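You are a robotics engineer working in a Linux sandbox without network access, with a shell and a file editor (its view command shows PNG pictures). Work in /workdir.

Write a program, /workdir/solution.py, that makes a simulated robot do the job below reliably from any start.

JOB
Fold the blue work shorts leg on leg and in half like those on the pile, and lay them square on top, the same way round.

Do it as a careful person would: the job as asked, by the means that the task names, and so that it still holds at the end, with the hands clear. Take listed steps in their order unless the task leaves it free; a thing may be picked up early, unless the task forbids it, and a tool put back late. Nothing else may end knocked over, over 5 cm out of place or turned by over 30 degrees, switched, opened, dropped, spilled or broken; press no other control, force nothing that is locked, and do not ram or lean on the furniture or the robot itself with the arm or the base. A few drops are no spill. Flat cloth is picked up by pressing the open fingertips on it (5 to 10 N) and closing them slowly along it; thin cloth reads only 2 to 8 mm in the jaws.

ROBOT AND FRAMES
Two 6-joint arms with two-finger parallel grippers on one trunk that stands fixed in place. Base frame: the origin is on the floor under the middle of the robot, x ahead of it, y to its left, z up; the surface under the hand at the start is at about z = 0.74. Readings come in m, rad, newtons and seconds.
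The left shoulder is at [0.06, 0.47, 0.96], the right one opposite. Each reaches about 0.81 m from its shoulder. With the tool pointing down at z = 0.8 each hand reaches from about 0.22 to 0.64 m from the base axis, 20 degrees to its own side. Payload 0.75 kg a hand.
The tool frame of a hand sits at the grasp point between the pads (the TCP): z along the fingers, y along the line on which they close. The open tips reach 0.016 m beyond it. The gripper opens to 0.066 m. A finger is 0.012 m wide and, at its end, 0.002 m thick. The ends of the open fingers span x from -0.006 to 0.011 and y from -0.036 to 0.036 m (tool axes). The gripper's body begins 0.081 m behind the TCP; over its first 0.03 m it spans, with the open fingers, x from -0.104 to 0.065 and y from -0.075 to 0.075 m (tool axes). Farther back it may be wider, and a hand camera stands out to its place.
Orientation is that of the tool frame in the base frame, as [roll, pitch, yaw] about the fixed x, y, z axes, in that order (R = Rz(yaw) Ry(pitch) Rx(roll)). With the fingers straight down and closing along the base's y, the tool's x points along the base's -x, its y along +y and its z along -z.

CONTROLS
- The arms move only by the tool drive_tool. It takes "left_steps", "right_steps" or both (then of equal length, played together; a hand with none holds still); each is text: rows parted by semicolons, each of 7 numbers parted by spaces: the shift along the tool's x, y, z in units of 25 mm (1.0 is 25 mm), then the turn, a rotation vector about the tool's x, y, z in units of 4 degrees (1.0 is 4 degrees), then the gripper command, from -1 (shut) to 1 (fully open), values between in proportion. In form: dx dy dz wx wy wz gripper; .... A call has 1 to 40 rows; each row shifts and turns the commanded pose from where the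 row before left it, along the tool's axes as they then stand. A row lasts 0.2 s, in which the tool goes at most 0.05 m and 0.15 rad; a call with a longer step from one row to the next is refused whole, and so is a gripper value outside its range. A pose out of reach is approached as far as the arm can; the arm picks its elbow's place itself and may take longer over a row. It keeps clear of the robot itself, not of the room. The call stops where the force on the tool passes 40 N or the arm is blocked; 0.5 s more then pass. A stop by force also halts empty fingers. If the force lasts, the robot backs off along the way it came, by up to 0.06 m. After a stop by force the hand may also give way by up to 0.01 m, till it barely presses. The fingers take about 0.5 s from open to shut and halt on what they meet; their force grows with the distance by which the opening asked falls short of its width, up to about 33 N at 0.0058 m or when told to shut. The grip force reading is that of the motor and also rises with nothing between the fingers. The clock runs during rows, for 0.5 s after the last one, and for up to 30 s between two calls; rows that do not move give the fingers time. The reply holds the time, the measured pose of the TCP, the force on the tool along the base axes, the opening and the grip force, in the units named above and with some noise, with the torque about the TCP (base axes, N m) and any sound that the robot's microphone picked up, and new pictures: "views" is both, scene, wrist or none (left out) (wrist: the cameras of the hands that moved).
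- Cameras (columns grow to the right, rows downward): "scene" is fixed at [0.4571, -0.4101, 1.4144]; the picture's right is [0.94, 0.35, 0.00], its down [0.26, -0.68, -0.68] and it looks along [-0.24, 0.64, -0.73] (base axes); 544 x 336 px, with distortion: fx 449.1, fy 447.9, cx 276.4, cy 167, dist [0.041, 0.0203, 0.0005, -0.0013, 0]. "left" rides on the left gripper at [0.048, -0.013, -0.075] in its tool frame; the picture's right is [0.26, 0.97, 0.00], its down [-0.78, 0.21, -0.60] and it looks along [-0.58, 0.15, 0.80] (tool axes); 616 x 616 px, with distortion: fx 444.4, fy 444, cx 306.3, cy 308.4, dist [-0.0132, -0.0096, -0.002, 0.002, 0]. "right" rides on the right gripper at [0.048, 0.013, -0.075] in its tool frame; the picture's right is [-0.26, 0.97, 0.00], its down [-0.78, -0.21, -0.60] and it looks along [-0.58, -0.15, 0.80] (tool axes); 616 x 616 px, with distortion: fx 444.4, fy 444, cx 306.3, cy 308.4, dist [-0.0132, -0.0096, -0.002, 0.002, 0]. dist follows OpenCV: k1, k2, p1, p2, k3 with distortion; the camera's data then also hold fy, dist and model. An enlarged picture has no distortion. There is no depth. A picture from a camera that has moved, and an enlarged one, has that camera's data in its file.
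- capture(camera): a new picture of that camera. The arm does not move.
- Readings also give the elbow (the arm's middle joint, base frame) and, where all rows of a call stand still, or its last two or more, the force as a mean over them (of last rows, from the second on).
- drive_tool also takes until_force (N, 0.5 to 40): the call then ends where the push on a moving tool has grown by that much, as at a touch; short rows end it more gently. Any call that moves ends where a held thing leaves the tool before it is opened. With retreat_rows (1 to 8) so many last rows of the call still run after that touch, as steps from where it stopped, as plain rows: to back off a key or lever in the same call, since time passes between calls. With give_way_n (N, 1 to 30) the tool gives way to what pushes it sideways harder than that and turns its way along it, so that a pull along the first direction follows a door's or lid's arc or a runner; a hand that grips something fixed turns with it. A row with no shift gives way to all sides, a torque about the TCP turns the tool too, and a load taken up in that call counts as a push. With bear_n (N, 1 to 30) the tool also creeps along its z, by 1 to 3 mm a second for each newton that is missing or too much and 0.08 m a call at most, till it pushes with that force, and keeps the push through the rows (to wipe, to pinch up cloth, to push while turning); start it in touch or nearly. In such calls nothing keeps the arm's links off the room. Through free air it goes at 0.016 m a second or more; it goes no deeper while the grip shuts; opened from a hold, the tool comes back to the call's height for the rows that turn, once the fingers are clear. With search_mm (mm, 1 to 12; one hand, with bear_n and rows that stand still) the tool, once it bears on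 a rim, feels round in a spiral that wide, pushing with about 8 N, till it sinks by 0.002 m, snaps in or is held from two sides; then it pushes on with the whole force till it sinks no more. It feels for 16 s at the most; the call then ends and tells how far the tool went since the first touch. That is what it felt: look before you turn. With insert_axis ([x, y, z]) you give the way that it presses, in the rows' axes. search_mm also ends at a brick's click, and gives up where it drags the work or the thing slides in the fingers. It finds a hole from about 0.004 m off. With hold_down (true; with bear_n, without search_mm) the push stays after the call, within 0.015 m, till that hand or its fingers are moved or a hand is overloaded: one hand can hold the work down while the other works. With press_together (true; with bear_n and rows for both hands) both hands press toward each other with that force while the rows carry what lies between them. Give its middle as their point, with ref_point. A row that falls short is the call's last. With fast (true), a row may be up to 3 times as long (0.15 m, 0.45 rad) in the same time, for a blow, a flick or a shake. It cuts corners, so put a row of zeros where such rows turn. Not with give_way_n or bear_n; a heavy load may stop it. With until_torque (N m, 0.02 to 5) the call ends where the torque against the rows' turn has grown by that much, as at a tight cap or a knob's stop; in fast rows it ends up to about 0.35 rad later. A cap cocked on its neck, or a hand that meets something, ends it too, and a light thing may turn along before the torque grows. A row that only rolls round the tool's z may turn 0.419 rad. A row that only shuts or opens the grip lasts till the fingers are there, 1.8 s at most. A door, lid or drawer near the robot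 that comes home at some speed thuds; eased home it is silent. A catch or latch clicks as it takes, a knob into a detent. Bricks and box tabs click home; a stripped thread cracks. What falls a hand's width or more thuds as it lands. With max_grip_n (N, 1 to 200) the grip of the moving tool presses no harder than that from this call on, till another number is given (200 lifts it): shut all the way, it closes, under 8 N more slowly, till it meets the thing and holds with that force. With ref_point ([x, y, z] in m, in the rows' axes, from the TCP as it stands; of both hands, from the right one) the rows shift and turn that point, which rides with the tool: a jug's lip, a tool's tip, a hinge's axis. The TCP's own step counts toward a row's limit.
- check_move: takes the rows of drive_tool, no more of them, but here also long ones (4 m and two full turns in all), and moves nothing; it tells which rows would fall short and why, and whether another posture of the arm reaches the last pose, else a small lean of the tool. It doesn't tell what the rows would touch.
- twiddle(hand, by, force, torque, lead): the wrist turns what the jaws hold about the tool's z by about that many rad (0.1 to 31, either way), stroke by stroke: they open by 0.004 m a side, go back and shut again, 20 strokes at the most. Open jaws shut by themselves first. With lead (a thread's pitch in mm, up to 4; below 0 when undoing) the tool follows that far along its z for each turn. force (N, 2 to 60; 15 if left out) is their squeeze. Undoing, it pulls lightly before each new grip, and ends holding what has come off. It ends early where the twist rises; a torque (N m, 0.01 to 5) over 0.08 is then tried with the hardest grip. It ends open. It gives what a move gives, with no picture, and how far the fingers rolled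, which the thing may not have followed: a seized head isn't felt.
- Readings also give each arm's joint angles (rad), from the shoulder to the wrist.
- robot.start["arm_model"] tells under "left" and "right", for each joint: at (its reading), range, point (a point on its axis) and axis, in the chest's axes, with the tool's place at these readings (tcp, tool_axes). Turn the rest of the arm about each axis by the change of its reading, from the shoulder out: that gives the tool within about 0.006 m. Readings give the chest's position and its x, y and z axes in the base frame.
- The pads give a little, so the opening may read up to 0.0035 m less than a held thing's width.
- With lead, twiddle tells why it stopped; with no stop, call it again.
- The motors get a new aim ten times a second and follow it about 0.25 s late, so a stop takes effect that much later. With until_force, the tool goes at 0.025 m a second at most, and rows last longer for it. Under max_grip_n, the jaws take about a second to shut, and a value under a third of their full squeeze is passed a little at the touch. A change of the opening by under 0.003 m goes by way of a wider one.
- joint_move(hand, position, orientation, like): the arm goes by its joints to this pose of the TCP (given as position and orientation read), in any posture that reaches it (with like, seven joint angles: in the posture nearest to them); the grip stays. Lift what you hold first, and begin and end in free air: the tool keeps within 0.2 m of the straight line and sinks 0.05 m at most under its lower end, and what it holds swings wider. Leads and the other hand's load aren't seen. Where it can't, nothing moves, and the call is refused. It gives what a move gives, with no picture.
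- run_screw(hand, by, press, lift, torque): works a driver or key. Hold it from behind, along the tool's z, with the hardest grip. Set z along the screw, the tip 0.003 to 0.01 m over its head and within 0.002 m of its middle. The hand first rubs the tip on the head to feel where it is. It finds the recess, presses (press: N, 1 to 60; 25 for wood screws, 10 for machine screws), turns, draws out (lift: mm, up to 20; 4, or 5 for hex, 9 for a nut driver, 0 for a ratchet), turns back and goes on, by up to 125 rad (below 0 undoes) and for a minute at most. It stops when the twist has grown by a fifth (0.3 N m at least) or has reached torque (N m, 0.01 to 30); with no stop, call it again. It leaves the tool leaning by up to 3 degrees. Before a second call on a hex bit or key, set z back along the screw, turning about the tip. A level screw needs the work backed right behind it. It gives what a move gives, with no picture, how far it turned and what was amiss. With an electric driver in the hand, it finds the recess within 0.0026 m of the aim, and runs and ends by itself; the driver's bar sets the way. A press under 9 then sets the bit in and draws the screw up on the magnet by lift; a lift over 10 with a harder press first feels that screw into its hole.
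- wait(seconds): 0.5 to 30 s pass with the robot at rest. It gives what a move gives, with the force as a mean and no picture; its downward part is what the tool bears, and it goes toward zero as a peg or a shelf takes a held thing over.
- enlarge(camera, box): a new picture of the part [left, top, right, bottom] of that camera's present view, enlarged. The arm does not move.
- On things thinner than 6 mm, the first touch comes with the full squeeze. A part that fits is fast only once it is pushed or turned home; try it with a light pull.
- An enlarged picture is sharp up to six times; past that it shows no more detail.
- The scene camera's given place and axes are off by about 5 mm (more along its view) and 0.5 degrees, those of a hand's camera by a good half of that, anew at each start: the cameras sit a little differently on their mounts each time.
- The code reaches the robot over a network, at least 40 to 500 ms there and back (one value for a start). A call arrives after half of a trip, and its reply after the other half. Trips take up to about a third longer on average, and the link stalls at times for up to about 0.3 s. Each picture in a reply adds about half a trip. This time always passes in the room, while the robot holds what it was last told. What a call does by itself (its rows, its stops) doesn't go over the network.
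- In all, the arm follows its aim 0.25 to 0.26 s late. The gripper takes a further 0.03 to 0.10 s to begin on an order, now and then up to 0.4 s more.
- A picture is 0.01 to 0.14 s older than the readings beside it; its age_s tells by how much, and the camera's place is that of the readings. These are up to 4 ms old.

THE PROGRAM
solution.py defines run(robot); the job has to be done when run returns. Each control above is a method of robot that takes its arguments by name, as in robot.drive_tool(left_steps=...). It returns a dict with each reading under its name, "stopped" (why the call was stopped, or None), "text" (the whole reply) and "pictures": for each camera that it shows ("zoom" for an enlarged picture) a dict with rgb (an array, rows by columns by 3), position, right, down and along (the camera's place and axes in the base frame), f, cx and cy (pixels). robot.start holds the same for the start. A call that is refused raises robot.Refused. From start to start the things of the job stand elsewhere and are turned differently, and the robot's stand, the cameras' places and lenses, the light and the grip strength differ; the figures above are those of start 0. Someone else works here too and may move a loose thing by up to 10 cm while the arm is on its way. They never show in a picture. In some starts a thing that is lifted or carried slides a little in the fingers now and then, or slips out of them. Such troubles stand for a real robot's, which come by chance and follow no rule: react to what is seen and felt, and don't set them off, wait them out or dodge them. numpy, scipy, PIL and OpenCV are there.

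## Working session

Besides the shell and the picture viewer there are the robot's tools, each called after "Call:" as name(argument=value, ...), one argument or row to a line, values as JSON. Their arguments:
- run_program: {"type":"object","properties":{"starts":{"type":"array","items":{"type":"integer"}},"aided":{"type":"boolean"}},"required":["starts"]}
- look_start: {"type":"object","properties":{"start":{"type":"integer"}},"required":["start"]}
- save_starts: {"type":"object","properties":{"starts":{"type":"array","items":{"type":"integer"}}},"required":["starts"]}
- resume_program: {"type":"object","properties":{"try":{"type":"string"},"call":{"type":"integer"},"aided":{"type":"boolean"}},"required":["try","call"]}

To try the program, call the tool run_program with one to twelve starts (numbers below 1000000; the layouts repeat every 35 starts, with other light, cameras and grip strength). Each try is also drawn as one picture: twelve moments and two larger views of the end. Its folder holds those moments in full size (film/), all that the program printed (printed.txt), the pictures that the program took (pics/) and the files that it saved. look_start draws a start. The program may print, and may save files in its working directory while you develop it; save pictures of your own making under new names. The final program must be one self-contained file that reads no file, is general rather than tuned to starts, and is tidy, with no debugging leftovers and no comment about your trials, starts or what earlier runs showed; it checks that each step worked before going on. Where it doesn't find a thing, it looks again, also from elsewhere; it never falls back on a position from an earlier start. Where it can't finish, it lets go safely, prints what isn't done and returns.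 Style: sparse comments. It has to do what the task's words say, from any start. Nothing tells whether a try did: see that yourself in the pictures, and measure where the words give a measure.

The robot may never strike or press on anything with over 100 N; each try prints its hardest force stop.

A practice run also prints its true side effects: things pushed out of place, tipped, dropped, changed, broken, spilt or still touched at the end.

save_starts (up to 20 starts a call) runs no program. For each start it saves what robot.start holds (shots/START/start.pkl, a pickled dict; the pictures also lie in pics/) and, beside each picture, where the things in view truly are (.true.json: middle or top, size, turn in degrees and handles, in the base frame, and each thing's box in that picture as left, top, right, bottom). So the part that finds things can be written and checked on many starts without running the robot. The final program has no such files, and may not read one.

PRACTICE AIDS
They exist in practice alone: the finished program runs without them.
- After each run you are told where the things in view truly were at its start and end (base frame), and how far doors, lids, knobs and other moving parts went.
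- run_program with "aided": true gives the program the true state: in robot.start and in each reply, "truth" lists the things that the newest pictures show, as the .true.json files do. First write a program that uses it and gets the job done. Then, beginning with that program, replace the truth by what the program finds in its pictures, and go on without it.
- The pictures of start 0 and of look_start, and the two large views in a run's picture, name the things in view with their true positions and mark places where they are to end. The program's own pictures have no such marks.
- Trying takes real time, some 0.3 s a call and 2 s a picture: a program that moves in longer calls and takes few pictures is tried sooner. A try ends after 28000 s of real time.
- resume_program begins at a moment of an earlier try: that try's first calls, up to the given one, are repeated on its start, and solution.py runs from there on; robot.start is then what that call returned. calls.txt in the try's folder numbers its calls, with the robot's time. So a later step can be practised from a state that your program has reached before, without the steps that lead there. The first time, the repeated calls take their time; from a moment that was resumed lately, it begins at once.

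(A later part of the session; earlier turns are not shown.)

```bash
cd /workdir; cat dev/p1_geo.py dev/p3_rig.py dev/p4_survey.py dev/dbg.py
```

```text
from itertools import product

import numpy as np
import cv2
from scipy.optimize import least_squares
from scipy.spatial.transform import Rotation as Rot

HANDS = ('left', 'right')
SHOULDER = {'left': np.array([0.06, 0.47, 0.96]), 'right': np.array([0.06, -0.47, 0.96])}
STIFFNESS = np.array([320, 320, 320, 130, 130, 130])
TIP = 0.016
TABLE = 0.74
PILE_TOP = 0.772
UP = np.array([0.0, 0.0, 1.0])

# Outlines: u runs from the hems to the waist, v to the left.
HALF = np.array([(0.24, 0.0), (0.24, 0.198), (0.197, 0.2), (0.15, 0.227), (0.1, 0.252), (0.05, 0.269), (0.0, 0.281),
                 (-0.052, 0.288), (-0.07, 0.301), (-0.24, 0.317), (-0.24, 0.032), (-0.075, 0.017), (-0.05, 0.0)])
FLAT = np.vstack([HALF, HALF[-2:0:-1] * [1, -1]])
STRIP = HALF[::-1] * [1, -1]
PILE = np.array([(0.136, -0.035), (0.141, 0.158), (-0.122, 0.164), (-0.132, 0.145), (-0.141, -0.1), (-0.13, -0.122),
                 (-0.09, -0.138), (0.05, -0.15), (0.066, -0.132), (0.066, -0.055), (0.098, -0.038)])


class GiveUp(Exception):
    pass


def unit(angle):
    return np.array([np.cos(angle), np.sin(angle)])


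def bearing(v):
    return np.arctan2(v[1], v[0])


def wrap(angle):
    return (angle + np.pi) % (2 * np.pi) - np.pi


def turn(rotvec):
    return cv2.Rodrigues(np.asarray(rotvec, float))[0]


def rotvec(R):
    return Rot.from_matrix(R).as_rotvec()


def place(pose, uv):
    """Points of a thing, given its pose (x, y, angle), on the table."""
    c, s = unit(pose[2])
    return np.asarray(uv) @ np.array([[c, s], [-s, c]]) + pose[:2]


def within(pose, xy):
    c, s = unit(pose[2])
    return (np.asarray(xy) - pose[:2]) @ np.array([[c, -s], [s, c]])


def swing(tilt, toward):
    return turn(np.array([np.sin(toward), -np.cos(toward), 0.0]) * tilt)


def tool(yaw, tilt=0.0, toward=None):
    """Fingers down, closing across yaw, then tipped so that they point toward that heading."""
    return swing(tilt, yaw if toward is None else toward) @ turn(UP * yaw) @ np.diag([-1.0, 1.0, -1.0])


def between(a, b, share):
    return a[0] + (b[0] - a[0]) * share, a[1] @ turn(rotvec(a[1].T @ b[1]) * share)


def strides(a, b, step, spin):
    """The number of rows from one pose to another."""
    angle = np.linalg.norm(rotvec(a[1].T @ b[1]))
    return max(1, int(np.ceil(max((np.linalg.norm(b[0] - a[0]) + TIP * angle) / step, angle / spin))))


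def heading(hand, p):
    return bearing(p[:2] - SHOULDER[hand][:2])


def arm(hand, tip, R):
    """The joints' axes, a point on each, and the angle left to the nearest joint limit."""
    upper, fore, crank = 0.3059, 0.3, 0.1974
    base, z = SHOULDER[hand], R[:, 2]
    wrist = tip - (0.2 + TIP) * z
    w = wrist - base
    r, d = np.hypot(w[0], w[1]), np.linalg.norm(w)
    out = np.array([w[0] / r, w[1] / r, 0.0])
    side = np.array([-out[1], out[0], 0.0])
    lift = np.arctan2(r, w[2]) - np.arccos(np.clip((upper ** 2 + d * d - fore ** 2) / (2 * upper * d), -1, 1))
    bend = np.pi - np.arccos(np.clip((upper ** 2 + fore ** 2 - d * d) / (2 * upper * fore), -1, 1))
    elbow = base + upper * (np.sin(lift) * out + np.cos(lift) * UP)
    along = np.sin(lift + bend) * out + np.cos(lift + bend) * UP
    under = np.cos(lift + bend) * out - np.sin(lift + bend) * UP
    pitch = np.cross(along, z)
    pitch /= np.linalg.norm(pitch) + 1e-9
    room = min(under @ z - 0.1, 1.2217 + crank - lift, 4 * (0.603 - d), 2.199 - np.arccos(np.clip(along @ z, -1, 1)), 2.9 - bend)
    return np.array([UP, side, side, along, pitch, z]), np.array([base, base, elbow, wrist, wrist, wrist]), room


def levers(hand, tip, R):
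    """How the tool turns and shifts for each joint's error."""
    axes, points, _ = arm(hand, tip, R)
    return axes, np.cross(axes, tip - points)


def pressed(hand, tip, R, force):
    """Where to aim so that the soft arm bears straight down at this pose."""
    shifts = levers(hand, tip, R)[1]
    give = shifts.T @ (shifts[:, 2] / STIFFNESS) * [0.7, 0.7, 1]
    return tip - min(force, 0.035 / give[2]) * give, R


def read_pose(reply, hand):
    R = Rot.from_euler('xyz', reply[hand + '_orientation']).as_matrix()
    return np.array(reply[hand + '_position']) + TIP * R[:, 2], R


class Rig:
    """Moves the fingertips to true poses, allowing for the errors that the pictures revealed."""

    def __init__(self, robot):
        self.robot = robot
        self.last = dict(robot.start)
        self.errors = {'scene': np.zeros(6), 'left': np.zeros(12), 'right': np.zeros(12)}
        self.sent = {h: read_pose(self.last, h) for h in HANDS}
        self.opening = {h: 0.066 if self.width(h) > 0.05 else 0.0 for h in HANDS}
        self.pictured = robot.start

    def width(self, hand):
        return self.last[hand + '_width']

    def correct(self, hand, pose):
        axes, shifts = levers(hand, *pose)
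        e = self.errors[hand][6:]
        return pose[0] + e @ shifts, turn(e @ axes) @ pose[1]

    def command(self, hand, pose):
        guess = pose
        for _ in range(2):
            p, R = self.correct(hand, guess)
            guess = guess[0] + pose[0] - p, turn(rotvec(pose[1] @ R.T @ guess[1]))
        return guess

    def at(self, hand):
        return self.correct(hand, read_pose(self.last, hand))

    def goal(self, hand):
        return self.correct(hand, self.sent[hand])

    def room(self, hand, tip, R):
        return arm(hand, *self.command(hand, (np.asarray(tip, float), R)))[2]

    def lean(self, hand, tip, R, toward=None, most=1.45, need=0.07):
        """The pose tipped as little as brings it within reach."""
        tip = np.asarray(tip, float)
        toward = heading(hand, tip) if toward is None else toward
        best = (-np.inf, R)
        for tilt in sorted(np.arange(-0.72, most, 0.03), key=abs):
            Q = swing(tilt, toward) @ R
            best = max(best, (self.room(hand, tip, Q), Q), key=lambda b: b[0])
            if best[0] >= need:
                break
        if best[0] < 0.02: say('LOW ROOM', hand, tip, round(best[0], 3))  #DBG
        return tip, best[1]

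    def views(self):
        return [View(name, self.pictured) for name in self.pictured['pictures']]

    def play(self, paths, openings=None, **options):
        """Sends commanded poses row by row; tells whether all of them ran."""
        rows = {h: [] for h in paths}
        for i in range(len(next(iter(paths.values())))):
            pairs = {h: (self.sent[h], path[i]) for h, path in paths.items()}
            count = max(strides(a, b, 0.049, 0.147) for a, b in pairs.values())
            for h, (a, b) in pairs.items():
                if openings and h in openings:
                    self.opening[h] = openings[h][i]
                for k in range(count):
                    (p0, R0), (p, R) = between(a, b, k / count), between(a, b, (k + 1) / count)
                    shift = R0.T @ (p - p0 - TIP * (R[:, 2] - R0[:, 2])) / 0.025
                    grip = np.clip(self.opening[h] / 0.033 - 1, -1, 1)
                    rows[h].append(' '.join(f'{v:.4f}' for v in (*shift, *np.degrees(rotvec(R0.T @ R)) / 4, grip)))
                self.sent[h] = b
        count = len(next(iter(rows.values())))
        for first in range(0, count, 40):
            steps = {h + '_steps': '; '.join(rows[h][first:first + 40]) for h in paths}
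            reply = self.robot.drive_tool(**steps, **{k: v for k, v in options.items() if k != 'views' or first + 40 >= count})
            self.last.update(reply)
            if reply.get('pictures'):
                self.pictured = reply
            note(self, reply, paths)  #DBG
            if reply['stopped'] or 'reach' in reply['text']:
                self.sent.update({h: read_pose(self.last, h) for h in paths})
                return False
        return True

    def go(self, ways, step=0.045, openings=None, rest=0, **options):
        """Takes each hand through its list of poses, both in step."""
        ways = {h: list(way) for h, way in ways.items()}
        for _ in range(3):
            paths, leg = {h: [] for h in ways}, []
            now = {h: self.goal(h) for h in ways}
            for k in range(max(map(len, ways.values()))):
                to = {h: way[min(k, len(way) - 1)] for h, way in ways.items()}
                count = max(strides(now[h], to[h], step, 0.13) for h in ways)
                leg += [k] * count
                for h in ways:
                    poses = [self.lean(h, *between(now[h], to[h], (i + 1) / count), need=0.04) for i in range(count)]
                    paths[h] += [self.command(h, pose) for pose in poses]
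                now = to
            if self.play({h: path + path[-1:] * rest for h, path in paths.items()},
                         {h: [w] * (len(leg) + rest) for h, w in (openings or {}).items()}, **options):
                return True
            if 'force' in str(self.last['stopped']):
                break
            reached = np.argmin(sum(np.linalg.norm([p - self.sent[h][0] for p, _ in paths[h]], axis=1) for h in ways))
            ways = {h: way[min(leg[reached] + 1, len(way) - 1):] for h, way in ways.items()}
        return False

    def rebase(self, hand):
        """Takes up the level gap between where the hand was sent and where it came to rest."""
        p, R = self.sent[hand]
        self.sent[hand] = (np.r_[read_pose(self.last, hand)[0][:2], p[2]], R)

    def hover(self, grips, heights, **options):
        self.go({h: [g.pose(z) for z in heights] for h, g in grips.items()}, openings={h: g.opening for h, g in grips.items()}, **options)

    def bearing_on(self, grip, share, force):
        tip, R = pressed(grip.hand, *grip.pose(-0.002, share), force)
        return self.command(grip.hand, (tip - 0.005 * (share > 0) * (2 * grip.sweep - 1) * grip.outward, R))

    def pinch(self, grips, lift=0.035, **options):
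        """From a hover: presses the fingertips on the cloth, closes them and lifts a little."""
        for h in grips:
            self.rebase(h)
        force = {h: g.force for h, g in grips.items()}
        loads = (0, 0, 0.5, 1, 1)
        for _ in range(6):
            begun = {h: np.clip(1 - self.width(h) / g.opening, 0, 1) * (self.width(h) < g.opening - 0.004) for h, g in grips.items()}
            if self.play({h: [self.bearing_on(g, begun[h], load * force[h]) for load in loads] for h, g in grips.items()},
                         {h: [g.width(begun[h])] * len(loads) for h, g in grips.items()}):
                say('   pressed', {h: (((self.at(h)[0] - g.pose(0)[0]) * 1000).round().tolist(), self.last[h + '_force'][2]) for h, g in grips.items()})  #DBG
                if not any(begun.values()):
                    for h, g in grips.items():
                        force[h] += np.clip(0.7 * (g.force - self.last[h + '_force'][2]), -4, 5)
                count = int(np.ceil(max(map(self.width, grips)) / 0.008))
                shares = {h: np.r_[np.linspace(begun[h], 1, count + 1), 1, 1] for h in grips}
                if self.play({h: [self.bearing_on(g, s, force[h]) for s in shares[h]] for h, g in grips.items()},
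                             {h: [g.width(s) for s in shares[h]] for h, g in grips.items()}):
                    break
            if 'force' in str(self.last['stopped']):
                force = {h: 0.75 * f for h, f in force.items()}
            else:
                loads = (1, 1)
        say('   closed', {h: (((self.at(h)[0] - g.pose(0, 1)[0]) * 1000).round().tolist(), self.last[h + '_force'][2], self.width(h)) for h, g in grips.items()})  #DBG
        self.opening.update(dict.fromkeys(grips, 0.0))
        self.play({h: [self.bearing_on(g, 1, 0.3 * force[h])] + [self.command(h, g.pose(z, 1)) for z in np.arange(0.005, lift + 0.01, 0.015)]
                   for h, g in grips.items()}, **options)
        say('   lifted', {h: self.width(h) for h in grips})  #DBG
        return all(0.0012 < self.width(h) < 0.03 for h in grips)

    def spread(self, grips):
        """The reverse of a pinch: the opening fingertips smooth the pleat out."""
        shares = np.r_[1, 1, np.linspace(1, 0, 9), 0]
        self.play({h: [self.bearing_on(g, s, g.force) for s in shares] + [self.command(h, g.pose(z)) for z in (0.01, 0.03, 0.06)]
                   for h, g in grips.items()}, {h: [g.width(s) for s in (*shares, 0, 0, 0)] for h, g in grips.items()})

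    def release(self, hands, opening=0.03, rise=0.07, back=(0, 0, 0), **options):
        self.play({h: [self.sent[h]] * 2 for h in hands}, {h: [opening] * 2 for h in hands})
        self.go({h: [(self.goal(h)[0] + back, self.goal(h)[1]), (self.goal(h)[0] + back + UP * rise, self.goal(h)[1])] for h in hands}, step=0.03, **options)


class Grip:
    """A pinch at the point uv of the cloth; the finger on the side of normal covers the share sweep of the opening."""

    def __init__(self, rig, hand, frame, uv, normal, opening, force, sweep=1.0, level=TABLE, tilt=0.0, near=None, roll=0.0, grow=0.0):
        self.hand, self.opening, self.force, self.sweep, self.roll, self.grow = hand, opening, force, sweep, roll, grow
        self.uv = np.asarray(uv, float)
        self.tip = np.r_[place(frame, uv), level]
        near = heading(hand, self.tip) if near is None else near
        best = (-np.inf,)
        for skew, lean in product((0, -0.15, 0.15, -0.3, 0.3), sorted(np.arange(-0.6, 0.87, 0.03), key=lambda t: abs(t - tilt))):
            outward = frame[2] + bearing(normal) + skew
            self.outward = np.r_[unit(outward), 0.0]
            self.upright = tool(near + wrap(2 * (outward + np.pi / 2 - near)) / 2, lean)
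            room = min(rig.room(hand, *end) for end in (pressed(hand, *self.pose(0), force + 5), self.pose(0.05, 1)))
            if room > best[0]:
                best = (room, self.outward, self.upright)
            if room > 0.06:
                break
        self.room, self.outward, self.upright = best
        self.R = self.pose(0, 1)[1]
        say('GRIP', hand, self.tip, round(self.room, 3), 'skew', skew, 'tilt', round(np.degrees(np.arccos(-self.upright[2, 2]))), 'force', force)  #DBG

    def width(self, share):
        return (1 - share) * self.opening

    def pose(self, height, share=0.0):
        width = self.width(share)
        Q = swing(self.roll + self.grow * share, bearing(-self.outward))
        R = Q @ self.upright
        lowest = R[:, 0] * (0.0025 - 0.0085 * np.clip(4 * R[2, 0], -1, 1))
        return self.tip + self.outward * self.sweep * width - Q @ self.outward * width / 2 - lowest + UP * height, R

OUTLOOKS = [(0.36, 0.2, 1.08, -0.7, -0.25), (0.5, 0.15, 1.02, 0.0, -0.35), (0.33, 0.3, 1.05, -1.4, 0.0), (0.3, 0.16, 0.92, -0.5, 0.3)]


def outlook(rig, x, y, z, yaw, tilt, middle=0.0):
    """Both hands look at the table from mirrored poses."""
    ways = {h: [rig.lean(h, (x, middle + s * y, z), tool(s * yaw, tilt))] for h, s in zip(HANDS, (1, -1))}
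    rig.go(ways, openings=dict.fromkeys(HANDS, 0.066), rest=1, views='wrist')
    return rig.views()


def survey(rig):
    """Finds the flat shorts, and from them the errors of the arms and cameras."""
    views = rig.views()
    for attempt in range(3):
        for x, y, z, yaw, tilt in OUTLOOKS:
            views += outlook(rig, x, y, z + 0.03 * attempt, yaw, tilt)
        pose, errors = calibrate(views, search(plan_view(views, rig.errors), FLAT, np.arange(-0.6, 0.61, 0.1)))
        covered, bare, _ = agreement(plan_view(views, errors), FLAT, pose)
        worst = max(agreement(plan_view([v], errors), FLAT, pose, 0.01)[1] for v in views if v.name in HANDS)
        say('SURVEY', pose, covered, bare, worst, np.degrees(errors['left'][6:]).round(1), np.degrees(errors['right'][6:]).round(1))  #DBG
        if covered > 0.18 and worst < 0.0015:
            rig.errors = errors
            return pose
        views = []
    raise GiveUp('the flat shorts were not found')


import pickle, time
np.set_printoptions(precision=3, suppress=True, linewidth=170)
LOG = open('log.txt', 'w'); CALLS = []; KEEP = {}
def say(*a): print(*a, file=LOG, flush=True)
def note(rig, reply, paths):
    import inspect
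    tag = next(f.function for f in inspect.stack(0)[2:] if f.function not in ('go', 'hover', 'play', '<dictcomp>'))
    CALLS.append((tag, {k: v for k, v in reply.items() if k != 'pictures'}))
    for l in reply['text'].split('\n'):
        if any(w in l for w in ('reach', 'stop', 'sound', 'left the')): say('   !!', l[:150])
    for h in paths:
        p, R = rig.at(h)
        say(f"#{len(CALLS)} [{reply['time_s']:.1f}] {tag} {h[0]} p={p} e={((p - rig.goal(h)[0]) * 1000).round()} tilt={np.degrees(np.arccos(-R[2, 2])):.0f} F={reply[h + '_force']} w={reply[h + '_width']}")
    if reply.get('pictures'):
        KEEP.setdefault('pics', []).append((len(CALLS), tag, {**{k: v for k, v in reply.items() if k != 'pictures'}, 'pictures': {n: {**p, 'rgb': cv2.imencode('.jpg', p['rgb'], [1, 96])[1]} for n, p in reply['pictures'].items()}}))
    KEEP['errors'] = rig.errors
def dump():
    pickle.dump((CALLS, KEEP), open('log.pkl', 'wb'))
def mark(name, pose, n): KEEP.setdefault('looks', {})[name] = (pose, list(range(len(KEEP['pics']) - n, len(KEEP['pics']))))
```

```bash
cd /workdir; cat dev/p2_see.py; cat dev/mk.sh; cat dev/zoom.py
```

```text
class View:
    """A picture, split into cloth and table, with the rays to the cloth's edge."""

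    def __init__(self, name, reply):
        pic = reply['pictures'][name]
        self.name = name
        self.origin = np.array(pic['position'], float)
        self.axes = np.array([pic['right'], pic['down'], pic['along']], float).T
        self.K = np.array([[pic['f'], 0, pic['cx']], [0, pic.get('fy', pic['f']), pic['cy']], [0, 0, 1]])
        self.dist = np.array(pic.get('dist', np.zeros(5)), float)
        if name in HANDS:
            self.tip, self.R = read_pose(reply, name)
            self.levers = levers(name, self.tip, self.R)
        self.rgb = cv2.GaussianBlur(pic['rgb'].astype('f4'), (0, 0), 1.0) + 4
        red, blue = self.rgb[..., 0], self.rgb[..., 2]
        hue = np.log(blue / red)
        box = np.ones((3, 3), 'u1')
        cloth, table = [cv2.morphologyEx(m.astype('u1'), cv2.MORPH_OPEN, box, iterations=2) for m in
                        ((hue > 0.25) & (blue > 50), ((hue < -0.06) & (red > 100)) | ((hue < 0.08) & (red > 200)))]
        self.label = cloth.astype('f4') - table
        to_cloth, to_table = [cv2.distanceTransform(1 - m, cv2.DIST_L2, 3) for m in (cloth, table)]
        own = (to_cloth <= to_table).astype('u1')
        rows, cols = np.nonzero((own > cv2.erode(own, box)) & (to_cloth + to_table < 7))
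        soft = cv2.GaussianBlur(own.astype('f4'), (0, 0), 2.0)
        out = -np.stack([cv2.Sobel(soft, -1, 1, 0)[rows, cols], cv2.Sobel(soft, -1, 0, 1)[rows, cols]], 1)
        out /= np.linalg.norm(out, axis=1, keepdims=True) + 1e-9
        pixels = np.stack([cols, rows], 1) + 0.5 * out
        self.rays, self.next = self.cast(pixels), self.cast(pixels + out[:, ::-1] * [1, -1])

    def cast(self, pixels):
        if not len(pixels):
            return np.zeros((0, 3))
        flat = cv2.undistortPoints(np.asarray(pixels, float).reshape(-1, 1, 2), self.K, self.dist).reshape(-1, 2)
        return np.c_[flat, np.ones(len(flat))]

    def camera(self, errors):
        """errors[name]: the mount's turn and shift, then the joints' offsets."""
        e = errors[self.name]
        if self.name not in HANDS:
            return self.origin + self.axes @ e[3:6], turn(e[:3]) @ self.axes
        Q = turn(e[6:] @ self.levers[0])
        origin = self.tip + e[6:] @ self.levers[1] + Q @ (self.origin - self.tip + self.R @ e[3:6])
        return origin, Q @ turn(self.R @ e[:3]) @ self.axes

    def land(self, errors, rays, z):
        origin, axes = self.camera(errors)
        d = rays @ axes.T
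        return origin[:2] + d[:, :2] * ((z - origin[2]) / np.minimum(d[:, 2], -1e-3))[:, None]

    def edge(self, errors, z):
        """Edge points on the level z, their outward normals, and their rays."""
        points = self.land(errors, self.rays, z)
        along = self.land(errors, self.next, z) - points
        normals = along[:, ::-1] * [1, -1] / (np.linalg.norm(along, axis=1, keepdims=True) + 1e-12)
        origin, _ = self.camera(errors)
        ok = np.linalg.norm(points - origin[:2], axis=1) < 2.2 * (origin[2] - z)
        _, first = np.unique(np.round(points[ok] / 0.006), axis=0, return_index=True)
        keep = np.flatnonzero(ok)[first]
        return points[keep], normals[keep], self.rays[keep]

    def sample(self, errors, image, xy, z):
        """The image's values at a grid of places; zero where it doesn't show them."""
        origin, axes = self.camera(errors)
        d = (np.concatenate([xy, np.full(xy.shape[:-1] + (1,), z)], -1) - origin) @ axes
        x, y = d[..., 0] / np.maximum(d[..., 2], 1e-3), d[..., 1] / np.maximum(d[..., 2], 1e-3)
        r2 = np.minimum(x * x + y * y, 1.3)
        k1, k2, p1, p2 = self.dist[:4]
        s = 1 + k1 * r2 + k2 * r2 * r2
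        u = self.K[0, 2] + self.K[0, 0] * (x * s + 2 * p1 * x * y + p2 * (r2 + 2 * x * x))
        v = self.K[1, 2] + self.K[1, 1] * (y * s + p1 * (r2 + 2 * y * y) + 2 * p2 * x * y)
        return cv2.remap(image, np.where(r2 < 1.3, u, -9).astype('f4'), v.astype('f4'), cv2.INTER_NEAREST)


CELL = 0.005
GRID = np.stack(np.meshgrid(np.arange(0.0, 1.0, CELL), np.arange(-1.0, 0.8, CELL), indexing='ij'), -1)


def offset(points, outline):
    """Distance of each point outside the outline, and the outward normal there."""
    step = np.roll(outline, -1, 0) - outline
    rel = points[:, None] - outline
    rel = rel - np.clip((rel * step).sum(2) / (step * step).sum(1), 0, 1)[..., None] * step
    normals = step[:, ::-1] * [1, -1] / np.linalg.norm(step, axis=1, keepdims=True)
    across = (rel * normals).sum(2)
    far = np.hypot(rel[..., 0], rel[..., 1])
    near, each = (far - 1e-4 * np.abs(across)).argmin(1), np.arange(len(points))
    return far[each, near] * np.sign(across[each, near]), normals[near]


def plan_view(views, errors, z=TABLE):
    """The table from above: 1 cloth, -1 bare, 0 unseen."""
    seen = np.array([v.sample(errors, v.label, GRID, z) for v in views])
    return seen.sum(0) / np.maximum(np.abs(seen).sum(0), 1)


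def search(plan, outline, angles, allowed=None):
    """The pose at which the outline best covers cloth and is ringed by bare table."""
    best = (-np.inf, None)
    n = int(np.linalg.norm(outline, axis=1).max() / CELL) + 8
    for angle in angles:
        inside = np.zeros((2 * n + 1, 2 * n + 1), 'u1')
        cv2.fillPoly(inside, [np.round(8 * (place([0, 0, angle], outline)[:, ::-1] / CELL + n)).astype('i4')], 1, shift=3)
        ring = cv2.dilate(inside, cv2.getStructuringElement(cv2.MORPH_ELLIPSE, (13, 13))) - inside
        score = cv2.filter2D(plan.astype('f4'), -1, inside.astype('f4') - ring, borderType=cv2.BORDER_CONSTANT)
        if allowed is not None:
            score[~allowed] = -np.inf
        i = np.unravel_index(score.argmax(), score.shape)
        if score[i] > best[0]:
            best = (score[i], np.array([*GRID[i], angle]))
    return best[1]


def matched(points, normals, outline, pose, gate):
    gap, out = offset(points, place(pose, outline))
    return (np.abs(gap) < gate) & ((normals * out).sum(1) > 0.6), gap, out


def calibrate(views, pose):
    """Fits the flat shorts' pose together with the errors of the cameras and the joints."""
    spread = {'scene': np.array([0.009] * 3 + [0.005, 0.005, 0.008])}
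    spread.update({h: np.array([0.005] * 3 + [0.003] * 3 + [0.01, 0.01, 0.01, 0.035, 0.035, 0.05]) for h in HANDS})
    scale = np.concatenate([[0.1] * 3, *spread.values()])
    start = np.concatenate([pose, np.zeros(len(scale) - 3)])

    def unpack(x):
        x = start + x * scale
        return x[:3], dict(zip(spread, np.split(x[3:], [6, 18])))

    x, z = np.zeros(len(scale)), TABLE + 0.003
    for gate in (0.06, 0.045, 0.03, 0.02, 0.012, 0.008, 0.006):
        pose, errors = unpack(x)
        pairs = []
        for view in views:
            points, normals, rays = view.edge(errors, z)
            ok, gap, out = matched(points, normals, FLAT, pose, gate)
            pairs.append((view, rays[ok], within(pose, points[ok] - gap[ok, None] * out[ok]), within([0, 0, pose[2]], out[ok])))

        def gaps(x):
            pose, errors = unpack(x)
            return np.concatenate([((within(pose, v.land(errors, rays, z)) - foot) * out).sum(1) for v, rays, foot, out in pairs])

        for _ in range(2):
            r = gaps(x)
            J = np.array([gaps(x + 1e-3 * e) - r for e in np.eye(len(x))]).T / 1e-3
            weight = 1 / (1 + (3 * r / gate) ** 2) / 0.006 ** 2
            x = x - np.linalg.solve(J.T @ (J * weight[:, None]) + np.eye(len(x)), J.T @ (weight * r) + x)
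    return unpack(x)


def refine(views, errors, outline, pose, z=TABLE + 0.003, keep=None, gates=(0.04, 0.025, 0.015, 0.008)):
    """Moves the outline onto the edges seen; also gives the length of edge that fits."""
    points, normals = [np.vstack(part) for part in zip(*[v.edge(errors, z)[:2] for v in views])]
    start = pose = np.array(pose, float)
    for gate in np.repeat(gates, 3):
        ok, gap, out = matched(points, normals, outline, pose, gate)
        if keep is not None:
            ok &= keep(within(pose, points))
        arms = points[ok] - pose[:2]
        J = np.c_[out[ok], arms[:, 0] * out[ok, 1] - arms[:, 1] * out[ok, 0]]
        weight = 1 / (1 + (3 * gap[ok] / gate) ** 2)
        prior = np.diag([0.02, 0.02, 0.001])
        pose = pose + np.linalg.solve(J.T @ (J * weight[:, None]) + prior, J.T @ (weight * gap[ok]) + prior @ (start - pose))
    return pose, 0.02 * len(np.unique(np.round(points[ok] / 0.02), axis=0))


def depth_in(outline, pose):
    """How far each cell of the plan lies inside the outline."""
    inside = np.zeros(GRID.shape[:2], 'u1')
    cv2.fillPoly(inside, [np.round(8 * (place(pose, outline) - GRID[0, 0])[:, ::-1] / CELL).astype('i4')], 1, shift=3)
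    return CELL * (cv2.distanceTransform(inside, cv2.DIST_L2, 3) - cv2.distanceTransform(1 - inside, cv2.DIST_L2, 3))


def agreement(plan, outline, pose, slack=0.015):
    """Areas: cloth seen inside the outline, table seen inside it, cloth seen just outside it."""
    depth = depth_in(outline, pose)
    rim = (depth < -slack) & (depth > -slack - 0.02)
    return np.array([((plan > 0.5) & (depth > 0)).sum(), ((plan < -0.5) & (depth > slack)).sum(), ((plan > 0.5) & rim).sum()]) * CELL ** 2


cd /workdir; cat dev/p1_geo.py dev/dbg.py dev/ids.py dev/p2_see.py dev/p3_rig.py dev/p4_survey.py "$@" > solution.py
"""python3 dev/zoom.py RUN KEY GROUP (u0,u1,v0,v1) Z starts: mosaics in the frame KEEP[KEY]"""
import sys; sys.path.insert(0,'/workdir/dev')
from mos import *
def framed(S,rs,E,pose,box,res,z,names=('left','right')):
    us=np.arange(box[1],box[0],-res); vs=np.arange(box[3],box[2],-res); G=S.place(pose,np.stack(np.meshgrid(us,vs,indexing='ij'),-1))
    best=np.full(G.shape[:2],-9.0); out=np.zeros(G.shape[:2]+(3,),'u1')
    for r in rs:
        for n in r['pictures']:
            if n not in names: continue
            v=S.View(n,r); im=v.sample(E,r['pictures'][n]['rgb'],G,z); o,_=v.camera(E)
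            score=-np.linalg.norm(G-o[:2],axis=-1)/(o[2]-z)-5*(cv2.dilate((im.max(-1)<60).astype('u1'),np.ones((9,9),'u1'))); score[im.max(-1)==0]=-9
            m=score>best; out[m]=im[m][:,::-1]; best[m]=score[m]
    out=np.clip(out*1.25,0,255).astype('u1')
    for x in np.arange(np.ceil(box[0]*10)/10,box[1],0.1): r=int(round((box[1]-x)/res)); out[r:r+1,::8]=(0,255,0)
    for y in np.arange(np.ceil(box[2]*10)/10,box[3],0.1): r=int(round((box[3]-y)/res)); out[::8,r:r+1]=(0,255,0)
    return out
SETS={'strip':((-0.28,0.28,-0.35,0.03),0.748),'bundl':((-0.06,0.28,-0.35,0.03),0.752),'targe':((-0.08,0.28,-0.36,0.06),0.78)}
if __name__=='__main__':
    S=module('/workdir/solution.py'); run,keys=sys.argv[1:3]; res=float(os.environ.get('RES',0.0012)); ims=[]
    for s in sys.argv[3:] or sorted((d.split('start')[-1] for d in glob.glob(f'/workdir/runs/{run}_start*')),key=int):
        C,K=pics(f'/workdir/runs/{run}_start{s}'); P=K['pics']
        for key in keys.split(','):
            if key not in K.get('looks',{}): continue
            box,z=SETS[key[:5]]; pose,idx=K['looks'][key]
            im=framed(S,[P[i][2] for i in idx],K['errors'],pose,box,res,z)
            if key[:5]=='targe':
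                q=S.PILE-K['on']; cv2.polylines(im,[np.round(np.c_[(box[3]-q[:,1])/res,(box[1]-q[:,0])/res]).astype('i4')],True,(0,0,255),1)
            cv2.putText(im,s+key[6:],(5,20),0,0.7,(0,0,0),2); ims.append(im)
    mont(ims,'/workdir/pics/m.png',int(os.environ.get('COLS',6)),ims[0].shape[1])
```

```bash
cd /workdir; for s in 109 181 219 377 406 446; do echo "=== $s"; grep -vE '^#|so far' runs/017_start$s/log.txt | grep -vE 'SURVEY|GRIP' | cut -c1-190 | awk '/STRIP/{f=1} f||/layout|tow/'; done
```

```text
=== 109
layout 23
{'stretch': 0.006, 'ul': 0.135, 'back': ((0.43, 0.21, 0.15), 0.085, 0.15), 'tilt': 0.8, 'comb': 6, 'hem': 'back', 'tow': 'W', 'u': 0.115, 'h': 0.082, 'crease': 0.0, 'end': 0.035}
STRIP [0.411 0.189 0.399] 1.6 [1048.75    1.      2.5 ]
STRIP [0.413 0.169 0.432] 1.52 [1043.    2.    2.]
LAY AT [ 0.242 -0.021  0.089] [0.134 0.359] target [ 0.219 -0.404  0.297]
   pressed {'left': ([1.0, 1.0, 2.0], 20.5), 'right': ([0.0, -0.0, 3.0], 19.1)}
   !! stopped in row 7 (left hand): the held thing left the tool; the commanded pose is now the measured one
   pressed {'left': ([1.0, -0.0, 2.0], 12.9), 'right': ([2.0, 4.0, 3.0], 11.1)}
   closed {'left': ([2.0, -1.0, 3.0], 10.7, 0.0107), 'right': ([3.0, 4.0, 3.0], 11.2, 0.0079)}
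   lifted {'left': 0.0075, 'right': 0.0071}
BUNDLE [0.238 0.    0.103] 0.44 [-0.002  0.022] [634.5  13.   35.5]
PILE [ 0.377 -0.536  0.299] 1.1 0.068075 0.0 [([0.38, -0.532, 0.764], 17.0)]
U 0.085
EDGE 47 -0.31 [-0.304 -0.299 -0.297]
   pressed {'right': ([-1.0, -1.0, 3.0], 17.9)}
   closed {'right': ([-0.0, 0.0, 3.0], 13.2, 0.0071)}
   lifted {'right': 0.0053}
TOW [ 0.345 -0.258] [ 0.343 -0.297] bow 0.019 expect [ 0.229 -0.081  0.129] final -0.0006202833713555012
SEEN [ 0.221 -0.049  0.088] 0.2 uv [ 0.093 -0.258] 0.0052
TOW [ 0.337 -0.32 ] [ 0.342 -0.412] bow 0.008 expect [ 0.215 -0.203  0.19 ] final 0.0004090680814588521
SEEN [ 0.197 -0.168  0.173] 0.26 uv [ 0.095 -0.265] 0.0052
TOW [ 0.337 -0.423] [ 0.342 -0.529] bow 0.02 expect [ 0.207 -0.299  0.167] final 0.00021491051429284314
SEEN [ 0.229 -0.298  0.045] 0.2 uv [ 0.096 -0.232] 0.0054
TOW [ 0.343 -0.534] [ 0.382 -0.614] bow 0.019 expect [ 0.218 -0.404  0.299] final 0.00015837817030145418
=== 181
layout 24
{'stretch': 0.006, 'ul': 0.105, 'back': ((0.43, 0.21, 0.15), 0.085, 0.15), 'tilt': 0.4, 'comb': 3, 'hem': 'spread', 'tow': 'W', 'u': 0.115, 'h': 0.082, 'crease': 0.008, 'end': 'press'}
STRIP [0.397 0.178 0.456] 1.74 [1084.25    1.25    0.  ]
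STRIP [0.397 0.146 0.507] 1.56 [1081.75    0.      3.5 ]
LAY AT [ 0.323  0.065 -0.088] [-0.    0.34] target [ 0.304 -0.275 -0.056]
   pressed {'left': ([1.0, -1.0, 3.0], 20.0), 'right': ([-0.0, 0.0, 1.0], 17.9)}
   closed {'left': ([2.0, -3.0, 4.0], 14.2, 0.0084), 'right': ([-1.0, 3.0, 1.0], 14.8, 0.0076)}
   lifted {'left': 0.0072, 'right': 0.006}
BUNDLE [ 0.312  0.075 -0.019] 0.62 [-0.012  0.009] [679.5   0.    0. ]
PILE [ 0.411 -0.454 -0.064] 1.1 0.07150000000000001 0.0 [([0.405, -0.454, 0.764], -3.0)]
U 0.11499999999999999
EDGE 55 -0.31 [-0.319 -0.314 -0.31 ]
   pressed {'right': ([1.0, 0.0, 3.0], 18.6)}
   closed {'right': ([-1.0, 1.0, 3.0], 15.0, 0.0088)}
   lifted {'right': 0.0036}
TOW [ 0.42  -0.198] [ 0.4   -0.339] bow 0.015 expect [ 0.313 -0.083 -0.11 ] final 0.003541393528841877
SEEN [ 0.301 -0.059 -0.18 ] 0.52 uv [ 0.143 -0.259] 0.0036
TOW [ 0.394 -0.35 ] [ 0.374 -0.468] bow 0.044 expect [ 0.31  -0.179 -0.286] final -0.001340802582068576
SEEN [ 0.351 -0.126 -0.593] 0.2 uv [ 0.203 -0.274] 0.0036
TOW [ 0.377 -0.474] [ 0.431 -0.542] bow 0.018 expect [ 0.304 -0.274 -0.059] final 0.005116389542859104
   !! stopped in row 9 (right hand): the force on the tool passed its limit at 40 N (the readings are from after the stop); the commanded pose is now the me
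=== 219
layout 5
{'stretch': 0.006, 'ul': 0.135, 'back': ((0.43, 0.21, 0.15), 0.085, 0.15), 'tilt': 0.4, 'comb': 6, 'hem': 'back', 'tow': 'V', 'u': 0.115, 'h': 0.082, 'crease': 0.0, 'end': 'press'}
STRIP [0.404 0.178 0.391] 1.78 [1059.75    1.5     0.  ]
STRIP [0.402 0.138 0.448] 1.36 [1045.     3.     3.5]
LAY AT [ 0.249  0.07  -0.018] [0.068 0.344] target [ 0.211 -0.278  0.085]
   pressed {'left': ([4.0, -1.0, 4.0], 22.5), 'right': ([-1.0, -0.0, 1.0], 19.2)}
   !! stopped in row 5 (right hand): the held thing left the tool; the commanded pose is now the measured one
   pressed {'left': ([2.0, -3.0, 3.0], 11.5), 'right': ([-0.0, 1.0, 1.0], 11.0)}
   !! stopped in row 4 (left hand): the held thing left the tool; the commanded pose is now the measured one
   pressed {'left': ([2.0, -4.0, 3.0], 10.6), 'right': ([-0.0, 1.0, 1.0], 9.0)}
   closed {'left': ([2.0, -3.0, 3.0], 11.9, 0.0088), 'right': ([0.0, 2.0, 0.0], 9.1, 0.005)}
   lifted {'left': 0.0082, 'right': 0.0046}
BUNDLE [0.246 0.061 0.086] 0.56 [-0.003 -0.01 ] [687.25   0.     1.  ]
PILE [ 0.338 -0.441  0.084] 1.08 0.069825 0.0 [([0.343, -0.44, 0.764], 5.0)]
U 0.085
EDGE 39 -0.31 [-0.312 -0.307 -0.304]
   pressed {'right': ([2.0, 2.0, 4.0], 17.4)}
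   closed {'right': ([2.0, -2.0, 5.0], 16.3, 0.0081)}
   lifted {'right': 0.0051}
TOW [ 0.35  -0.191] [ 0.343 -0.325] bow 0.009 expect [ 0.229 -0.104  0.128] final 0.004463542931314998
SEEN [ 0.257 -0.064 -0.056] 0.5 uv [ 0.095 -0.257] 0.0037
TOW [ 0.332 -0.341] [ 0.282 -0.443] bow 0.049 expect [ 0.234 -0.176 -0.18 ] final -0.004767442003970848
SEEN [ 0.274 -0.141 -0.421] 0.28 uv [ 0.127 -0.271] 0.0037
TOW [ 0.281 -0.45 ] [ 0.347 -0.521] bow 0.021 expect [ 0.243 -0.263 -0.043] final -0.12717311700547407
   !! stopped in row 5 (right hand): the force on the tool passed its limit at 45 N (the readings are from after the stop); the commanded pose is now the me
=== 377
layout 34
{'stretch': 0.006, 'ul': 0.135, 'back': ((0.43, 0.21, 0.15), 0.085, 0.15), 'tilt': 0.8, 'comb': 6, 'hem': 'spread', 'tow': 'V', 'u': 0.115, 'h': 0.082, 'crease': 0.0, 'end': 0.015}
STRIP [0.408 0.177 0.437] 1.78 [1059.5     1.25    0.5 ]
STRIP [0.414 0.16  0.44 ] 1.78 [1064.25    1.5     0.  ]
LAY AT [ 0.262 -0.069 -0.051] [-0.01  0.43] target [ 0.28  -0.498  0.019]
   pressed {'left': ([1.0, -2.0, 2.0], 18.6), 'right': ([1.0, 2.0, 0.0], 20.0)}
   closed {'left': ([1.0, -1.0, 3.0], 10.6, 0.0084), 'right': ([-0.0, 3.0, -0.0], 14.1, 0.0086)}
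   lifted {'left': 0.0069, 'right': 0.0089}
   !! stopped in row 10 (right hand): the held thing left the tool; the commanded pose is now the measured one
BUNDLE [ 0.25  -0.039  0.1  ] 0.42 [-0.014  0.029] [539.25  68.5    0.  ]
PILE [ 0.396 -0.671  0.027] 0.96 0.067175 0.0 [([0.405, -0.664, 0.764], 2.0)]
U 0.105
EDGE 60 -0.31 [-0.332 -0.308 -0.299]
   pressed {'right': ([7.0, 2.0, 10.0], 33.5)}
   closed {'right': ([6.0, 1.0, 11.0], 23.9, 0.0076)}
   lifted {'right': 0.0072}
TOW [ 0.379 -0.285] [ 0.386 -0.427] bow 0.005 expect [ 0.264 -0.2    0.072] final -0.0050328915018140255
SEEN [ 0.207 -0.255  0.589] 0.66 uv [ 0.047 -0.236] 0.0072
TOW [ 0.384 -0.448] [ 0.441 -0.57 ] bow 0.077 expect [ 0.237 -0.43   0.66 ] final 0.15558860785012169
SEEN [ 0.21  -0.463  0.945] 0.48 uv [ 0.047 -0.239] 0.0071
TOW [ 0.431 -0.573] [ 0.43  -0.676] bow 0.043 expect [ 0.22  -0.539  0.689] final 0.29221633155954013
SEEN [ 0.213 -0.534  0.821] 0.32 uv [ 0.042 -0.245] 0.0071
TOW [ 0.418 -0.678] [ 0.36  -0.744] bow 0.018 expect [ 0.189 -0.553  0.431] final 0.4048613388579199
=== 406
layout 4
{'stretch': 0.006, 'ul': 0.105, 'back': ((0.43, 0.21, 0.15), 0.085, 0.15), 'tilt': 0.4, 'comb': 6, 'hem': 'spread', 'tow': 'W', 'u': 0.115, 'h': 0.082, 'crease': 0.0, 'end': 0.035}
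STRIP [0.407 0.172 0.442] 1.76 [1090.25    0.      0.  ]
STRIP [0.412 0.138 0.474] 1.7 [1107.5    0.     0.5]
LAY AT [ 0.242 -0.06   0.081] [0.142 0.359] target [ 0.205 -0.444  0.281]
   pressed {'left': ([-1.0, -0.0, 1.0], 18.2), 'right': ([4.0, 3.0, 1.0], 20.4)}
   closed {'left': ([-3.0, -4.0, 1.0], 11.8, 0.0114), 'right': ([4.0, 4.0, 1.0], 11.2, 0.008)}
   lifted {'left': 0.0104, 'right': 0.008}
BUNDLE [ 0.231 -0.06   0.165] 0.72 [-0.011  0.001] [680.75   0.     0.  ]
PILE [ 0.361 -0.579  0.284] 1.1400000000000001 0.06895 0.0 [([0.364, -0.574, 0.764], 17.0)]
U 0.085
EDGE 54 -0.31 [-0.31  -0.306 -0.305]
   pressed {'right': ([2.0, 1.0, 4.0], 25.8)}
   closed {'right': ([2.0, 3.0, 5.0], 22.6, 0.008)}
   lifted {'right': 0.0069}
TOW [ 0.35  -0.308] [ 0.343 -0.347] bow 0.034 expect [ 0.227 -0.124  0.135] final -0.0054634151344489235
SEEN [ 0.215 -0.13   0.104] 0.52 uv [ 0.097 -0.229] 0.0069
TOW [ 0.333 -0.363] [ 0.303 -0.461] bow 0.059 expect [ 0.21  -0.23  -0.018] final -0.0007335039543102662
SEEN [ 0.171 -0.247  0.221] 0.36 uv [ 0.078 -0.236] 0.0069
TOW [ 0.311 -0.477] [ 0.373 -0.561] bow 0.049 expect [ 0.19  -0.392  0.508] final 0.04107783585622371
SEEN [ 0.154 -0.41   0.72 ] 0.24 uv [ 0.064 -0.251] 0.0068
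TOW [ 0.369 -0.564] [ 0.345 -0.65 ] bow 0.021 expect [ 0.195 -0.452  0.332] final 0.048046483412320984
=== 446
layout 27
{'stretch': 0.006, 'ul': 0.135, 'back': ((0.43, 0.21, 0.15), 0.085, 0.15), 'tilt': 0.8, 'comb': 3, 'hem': 'back', 'tow': 'W', 'u': 0.115, 'h': 0.082, 'crease': 0.008, 'end': 'press'}
STRIP [0.413 0.181 0.454] 1.74 [1070.25    2.25    1.25]
STRIP [0.415 0.167 0.471] 1.6400000000000001 [1060.5     1.75    0.  ]
LAY AT [ 0.41   0.132 -0.261] [-0.17   0.577] target [ 0.341 -0.466 -0.403]
   pressed {'left': ([0.0, 1.0, 1.0], 18.2), 'right': ([2.0, 3.0, 1.0], 19.3)}
   closed {'left': ([1.0, 0.0, 1.0], 10.7, 0.0075), 'right': ([-0.0, 6.0, 1.0], 13.7, 0.0069)}
   lifted {'left': 0.007, 'right': 0.0068}
BUNDLE [ 0.398  0.129 -0.167] 0.7000000000000001 [-0.011 -0.005] [649.5   0.    1.5]
PILE [ 0.382 -0.673 -0.387] 1.1 0.06685 0.0 [([0.384, -0.674, 0.764], -22.0)]
U 0.12499999999999999
EDGE 51 -0.31 [-0.326 -0.314 -0.307]
   pressed {'right': ([1.0, 1.0, 3.0], 22.2)}
   closed {'right': ([1.0, 4.0, 3.0], 13.5, 0.008)}
   lifted {'right': 0.0071}
TOW [ 0.472 -0.194] [ 0.44  -0.444] bow 0.02 expect [ 0.382 -0.176 -0.261] final 0.0002364797359540871
SEEN [ 0.37  -0.183 -0.268] 0.54 uv [ 0.131 -0.231] 0.0068
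TOW [ 0.429 -0.462] [ 0.406 -0.547] bow 0.008 expect [ 0.366 -0.285 -0.363] final -0.002911741980153537
SEEN [ 0.365 -0.272 -0.39 ] 0.58 uv [ 0.137 -0.235] 0.0068
TOW [ 0.4   -0.551] [ 0.376 -0.645] bow 0.013 expect [ 0.354 -0.373 -0.449] final -0.0013089901631092582
SEEN [ 0.35  -0.361 -0.388] 0.36 uv [ 0.125 -0.248] 0.0068
TOW [ 0.375 -0.65 ] [ 0.362 -0.745] bow 0.026 expect [ 0.333 -0.469 -0.364] final 0.022413187061820827
   !! stopped in row 13 (right hand): the force on the tool passed its limit at 40 N (the readings are from after the stop); the commanded pose is now the m
```

```bash
cd /workdir; COLS=4 RES=0.001 python3 dev/zoom.py 017 bundle
```

```text
(no output)
```

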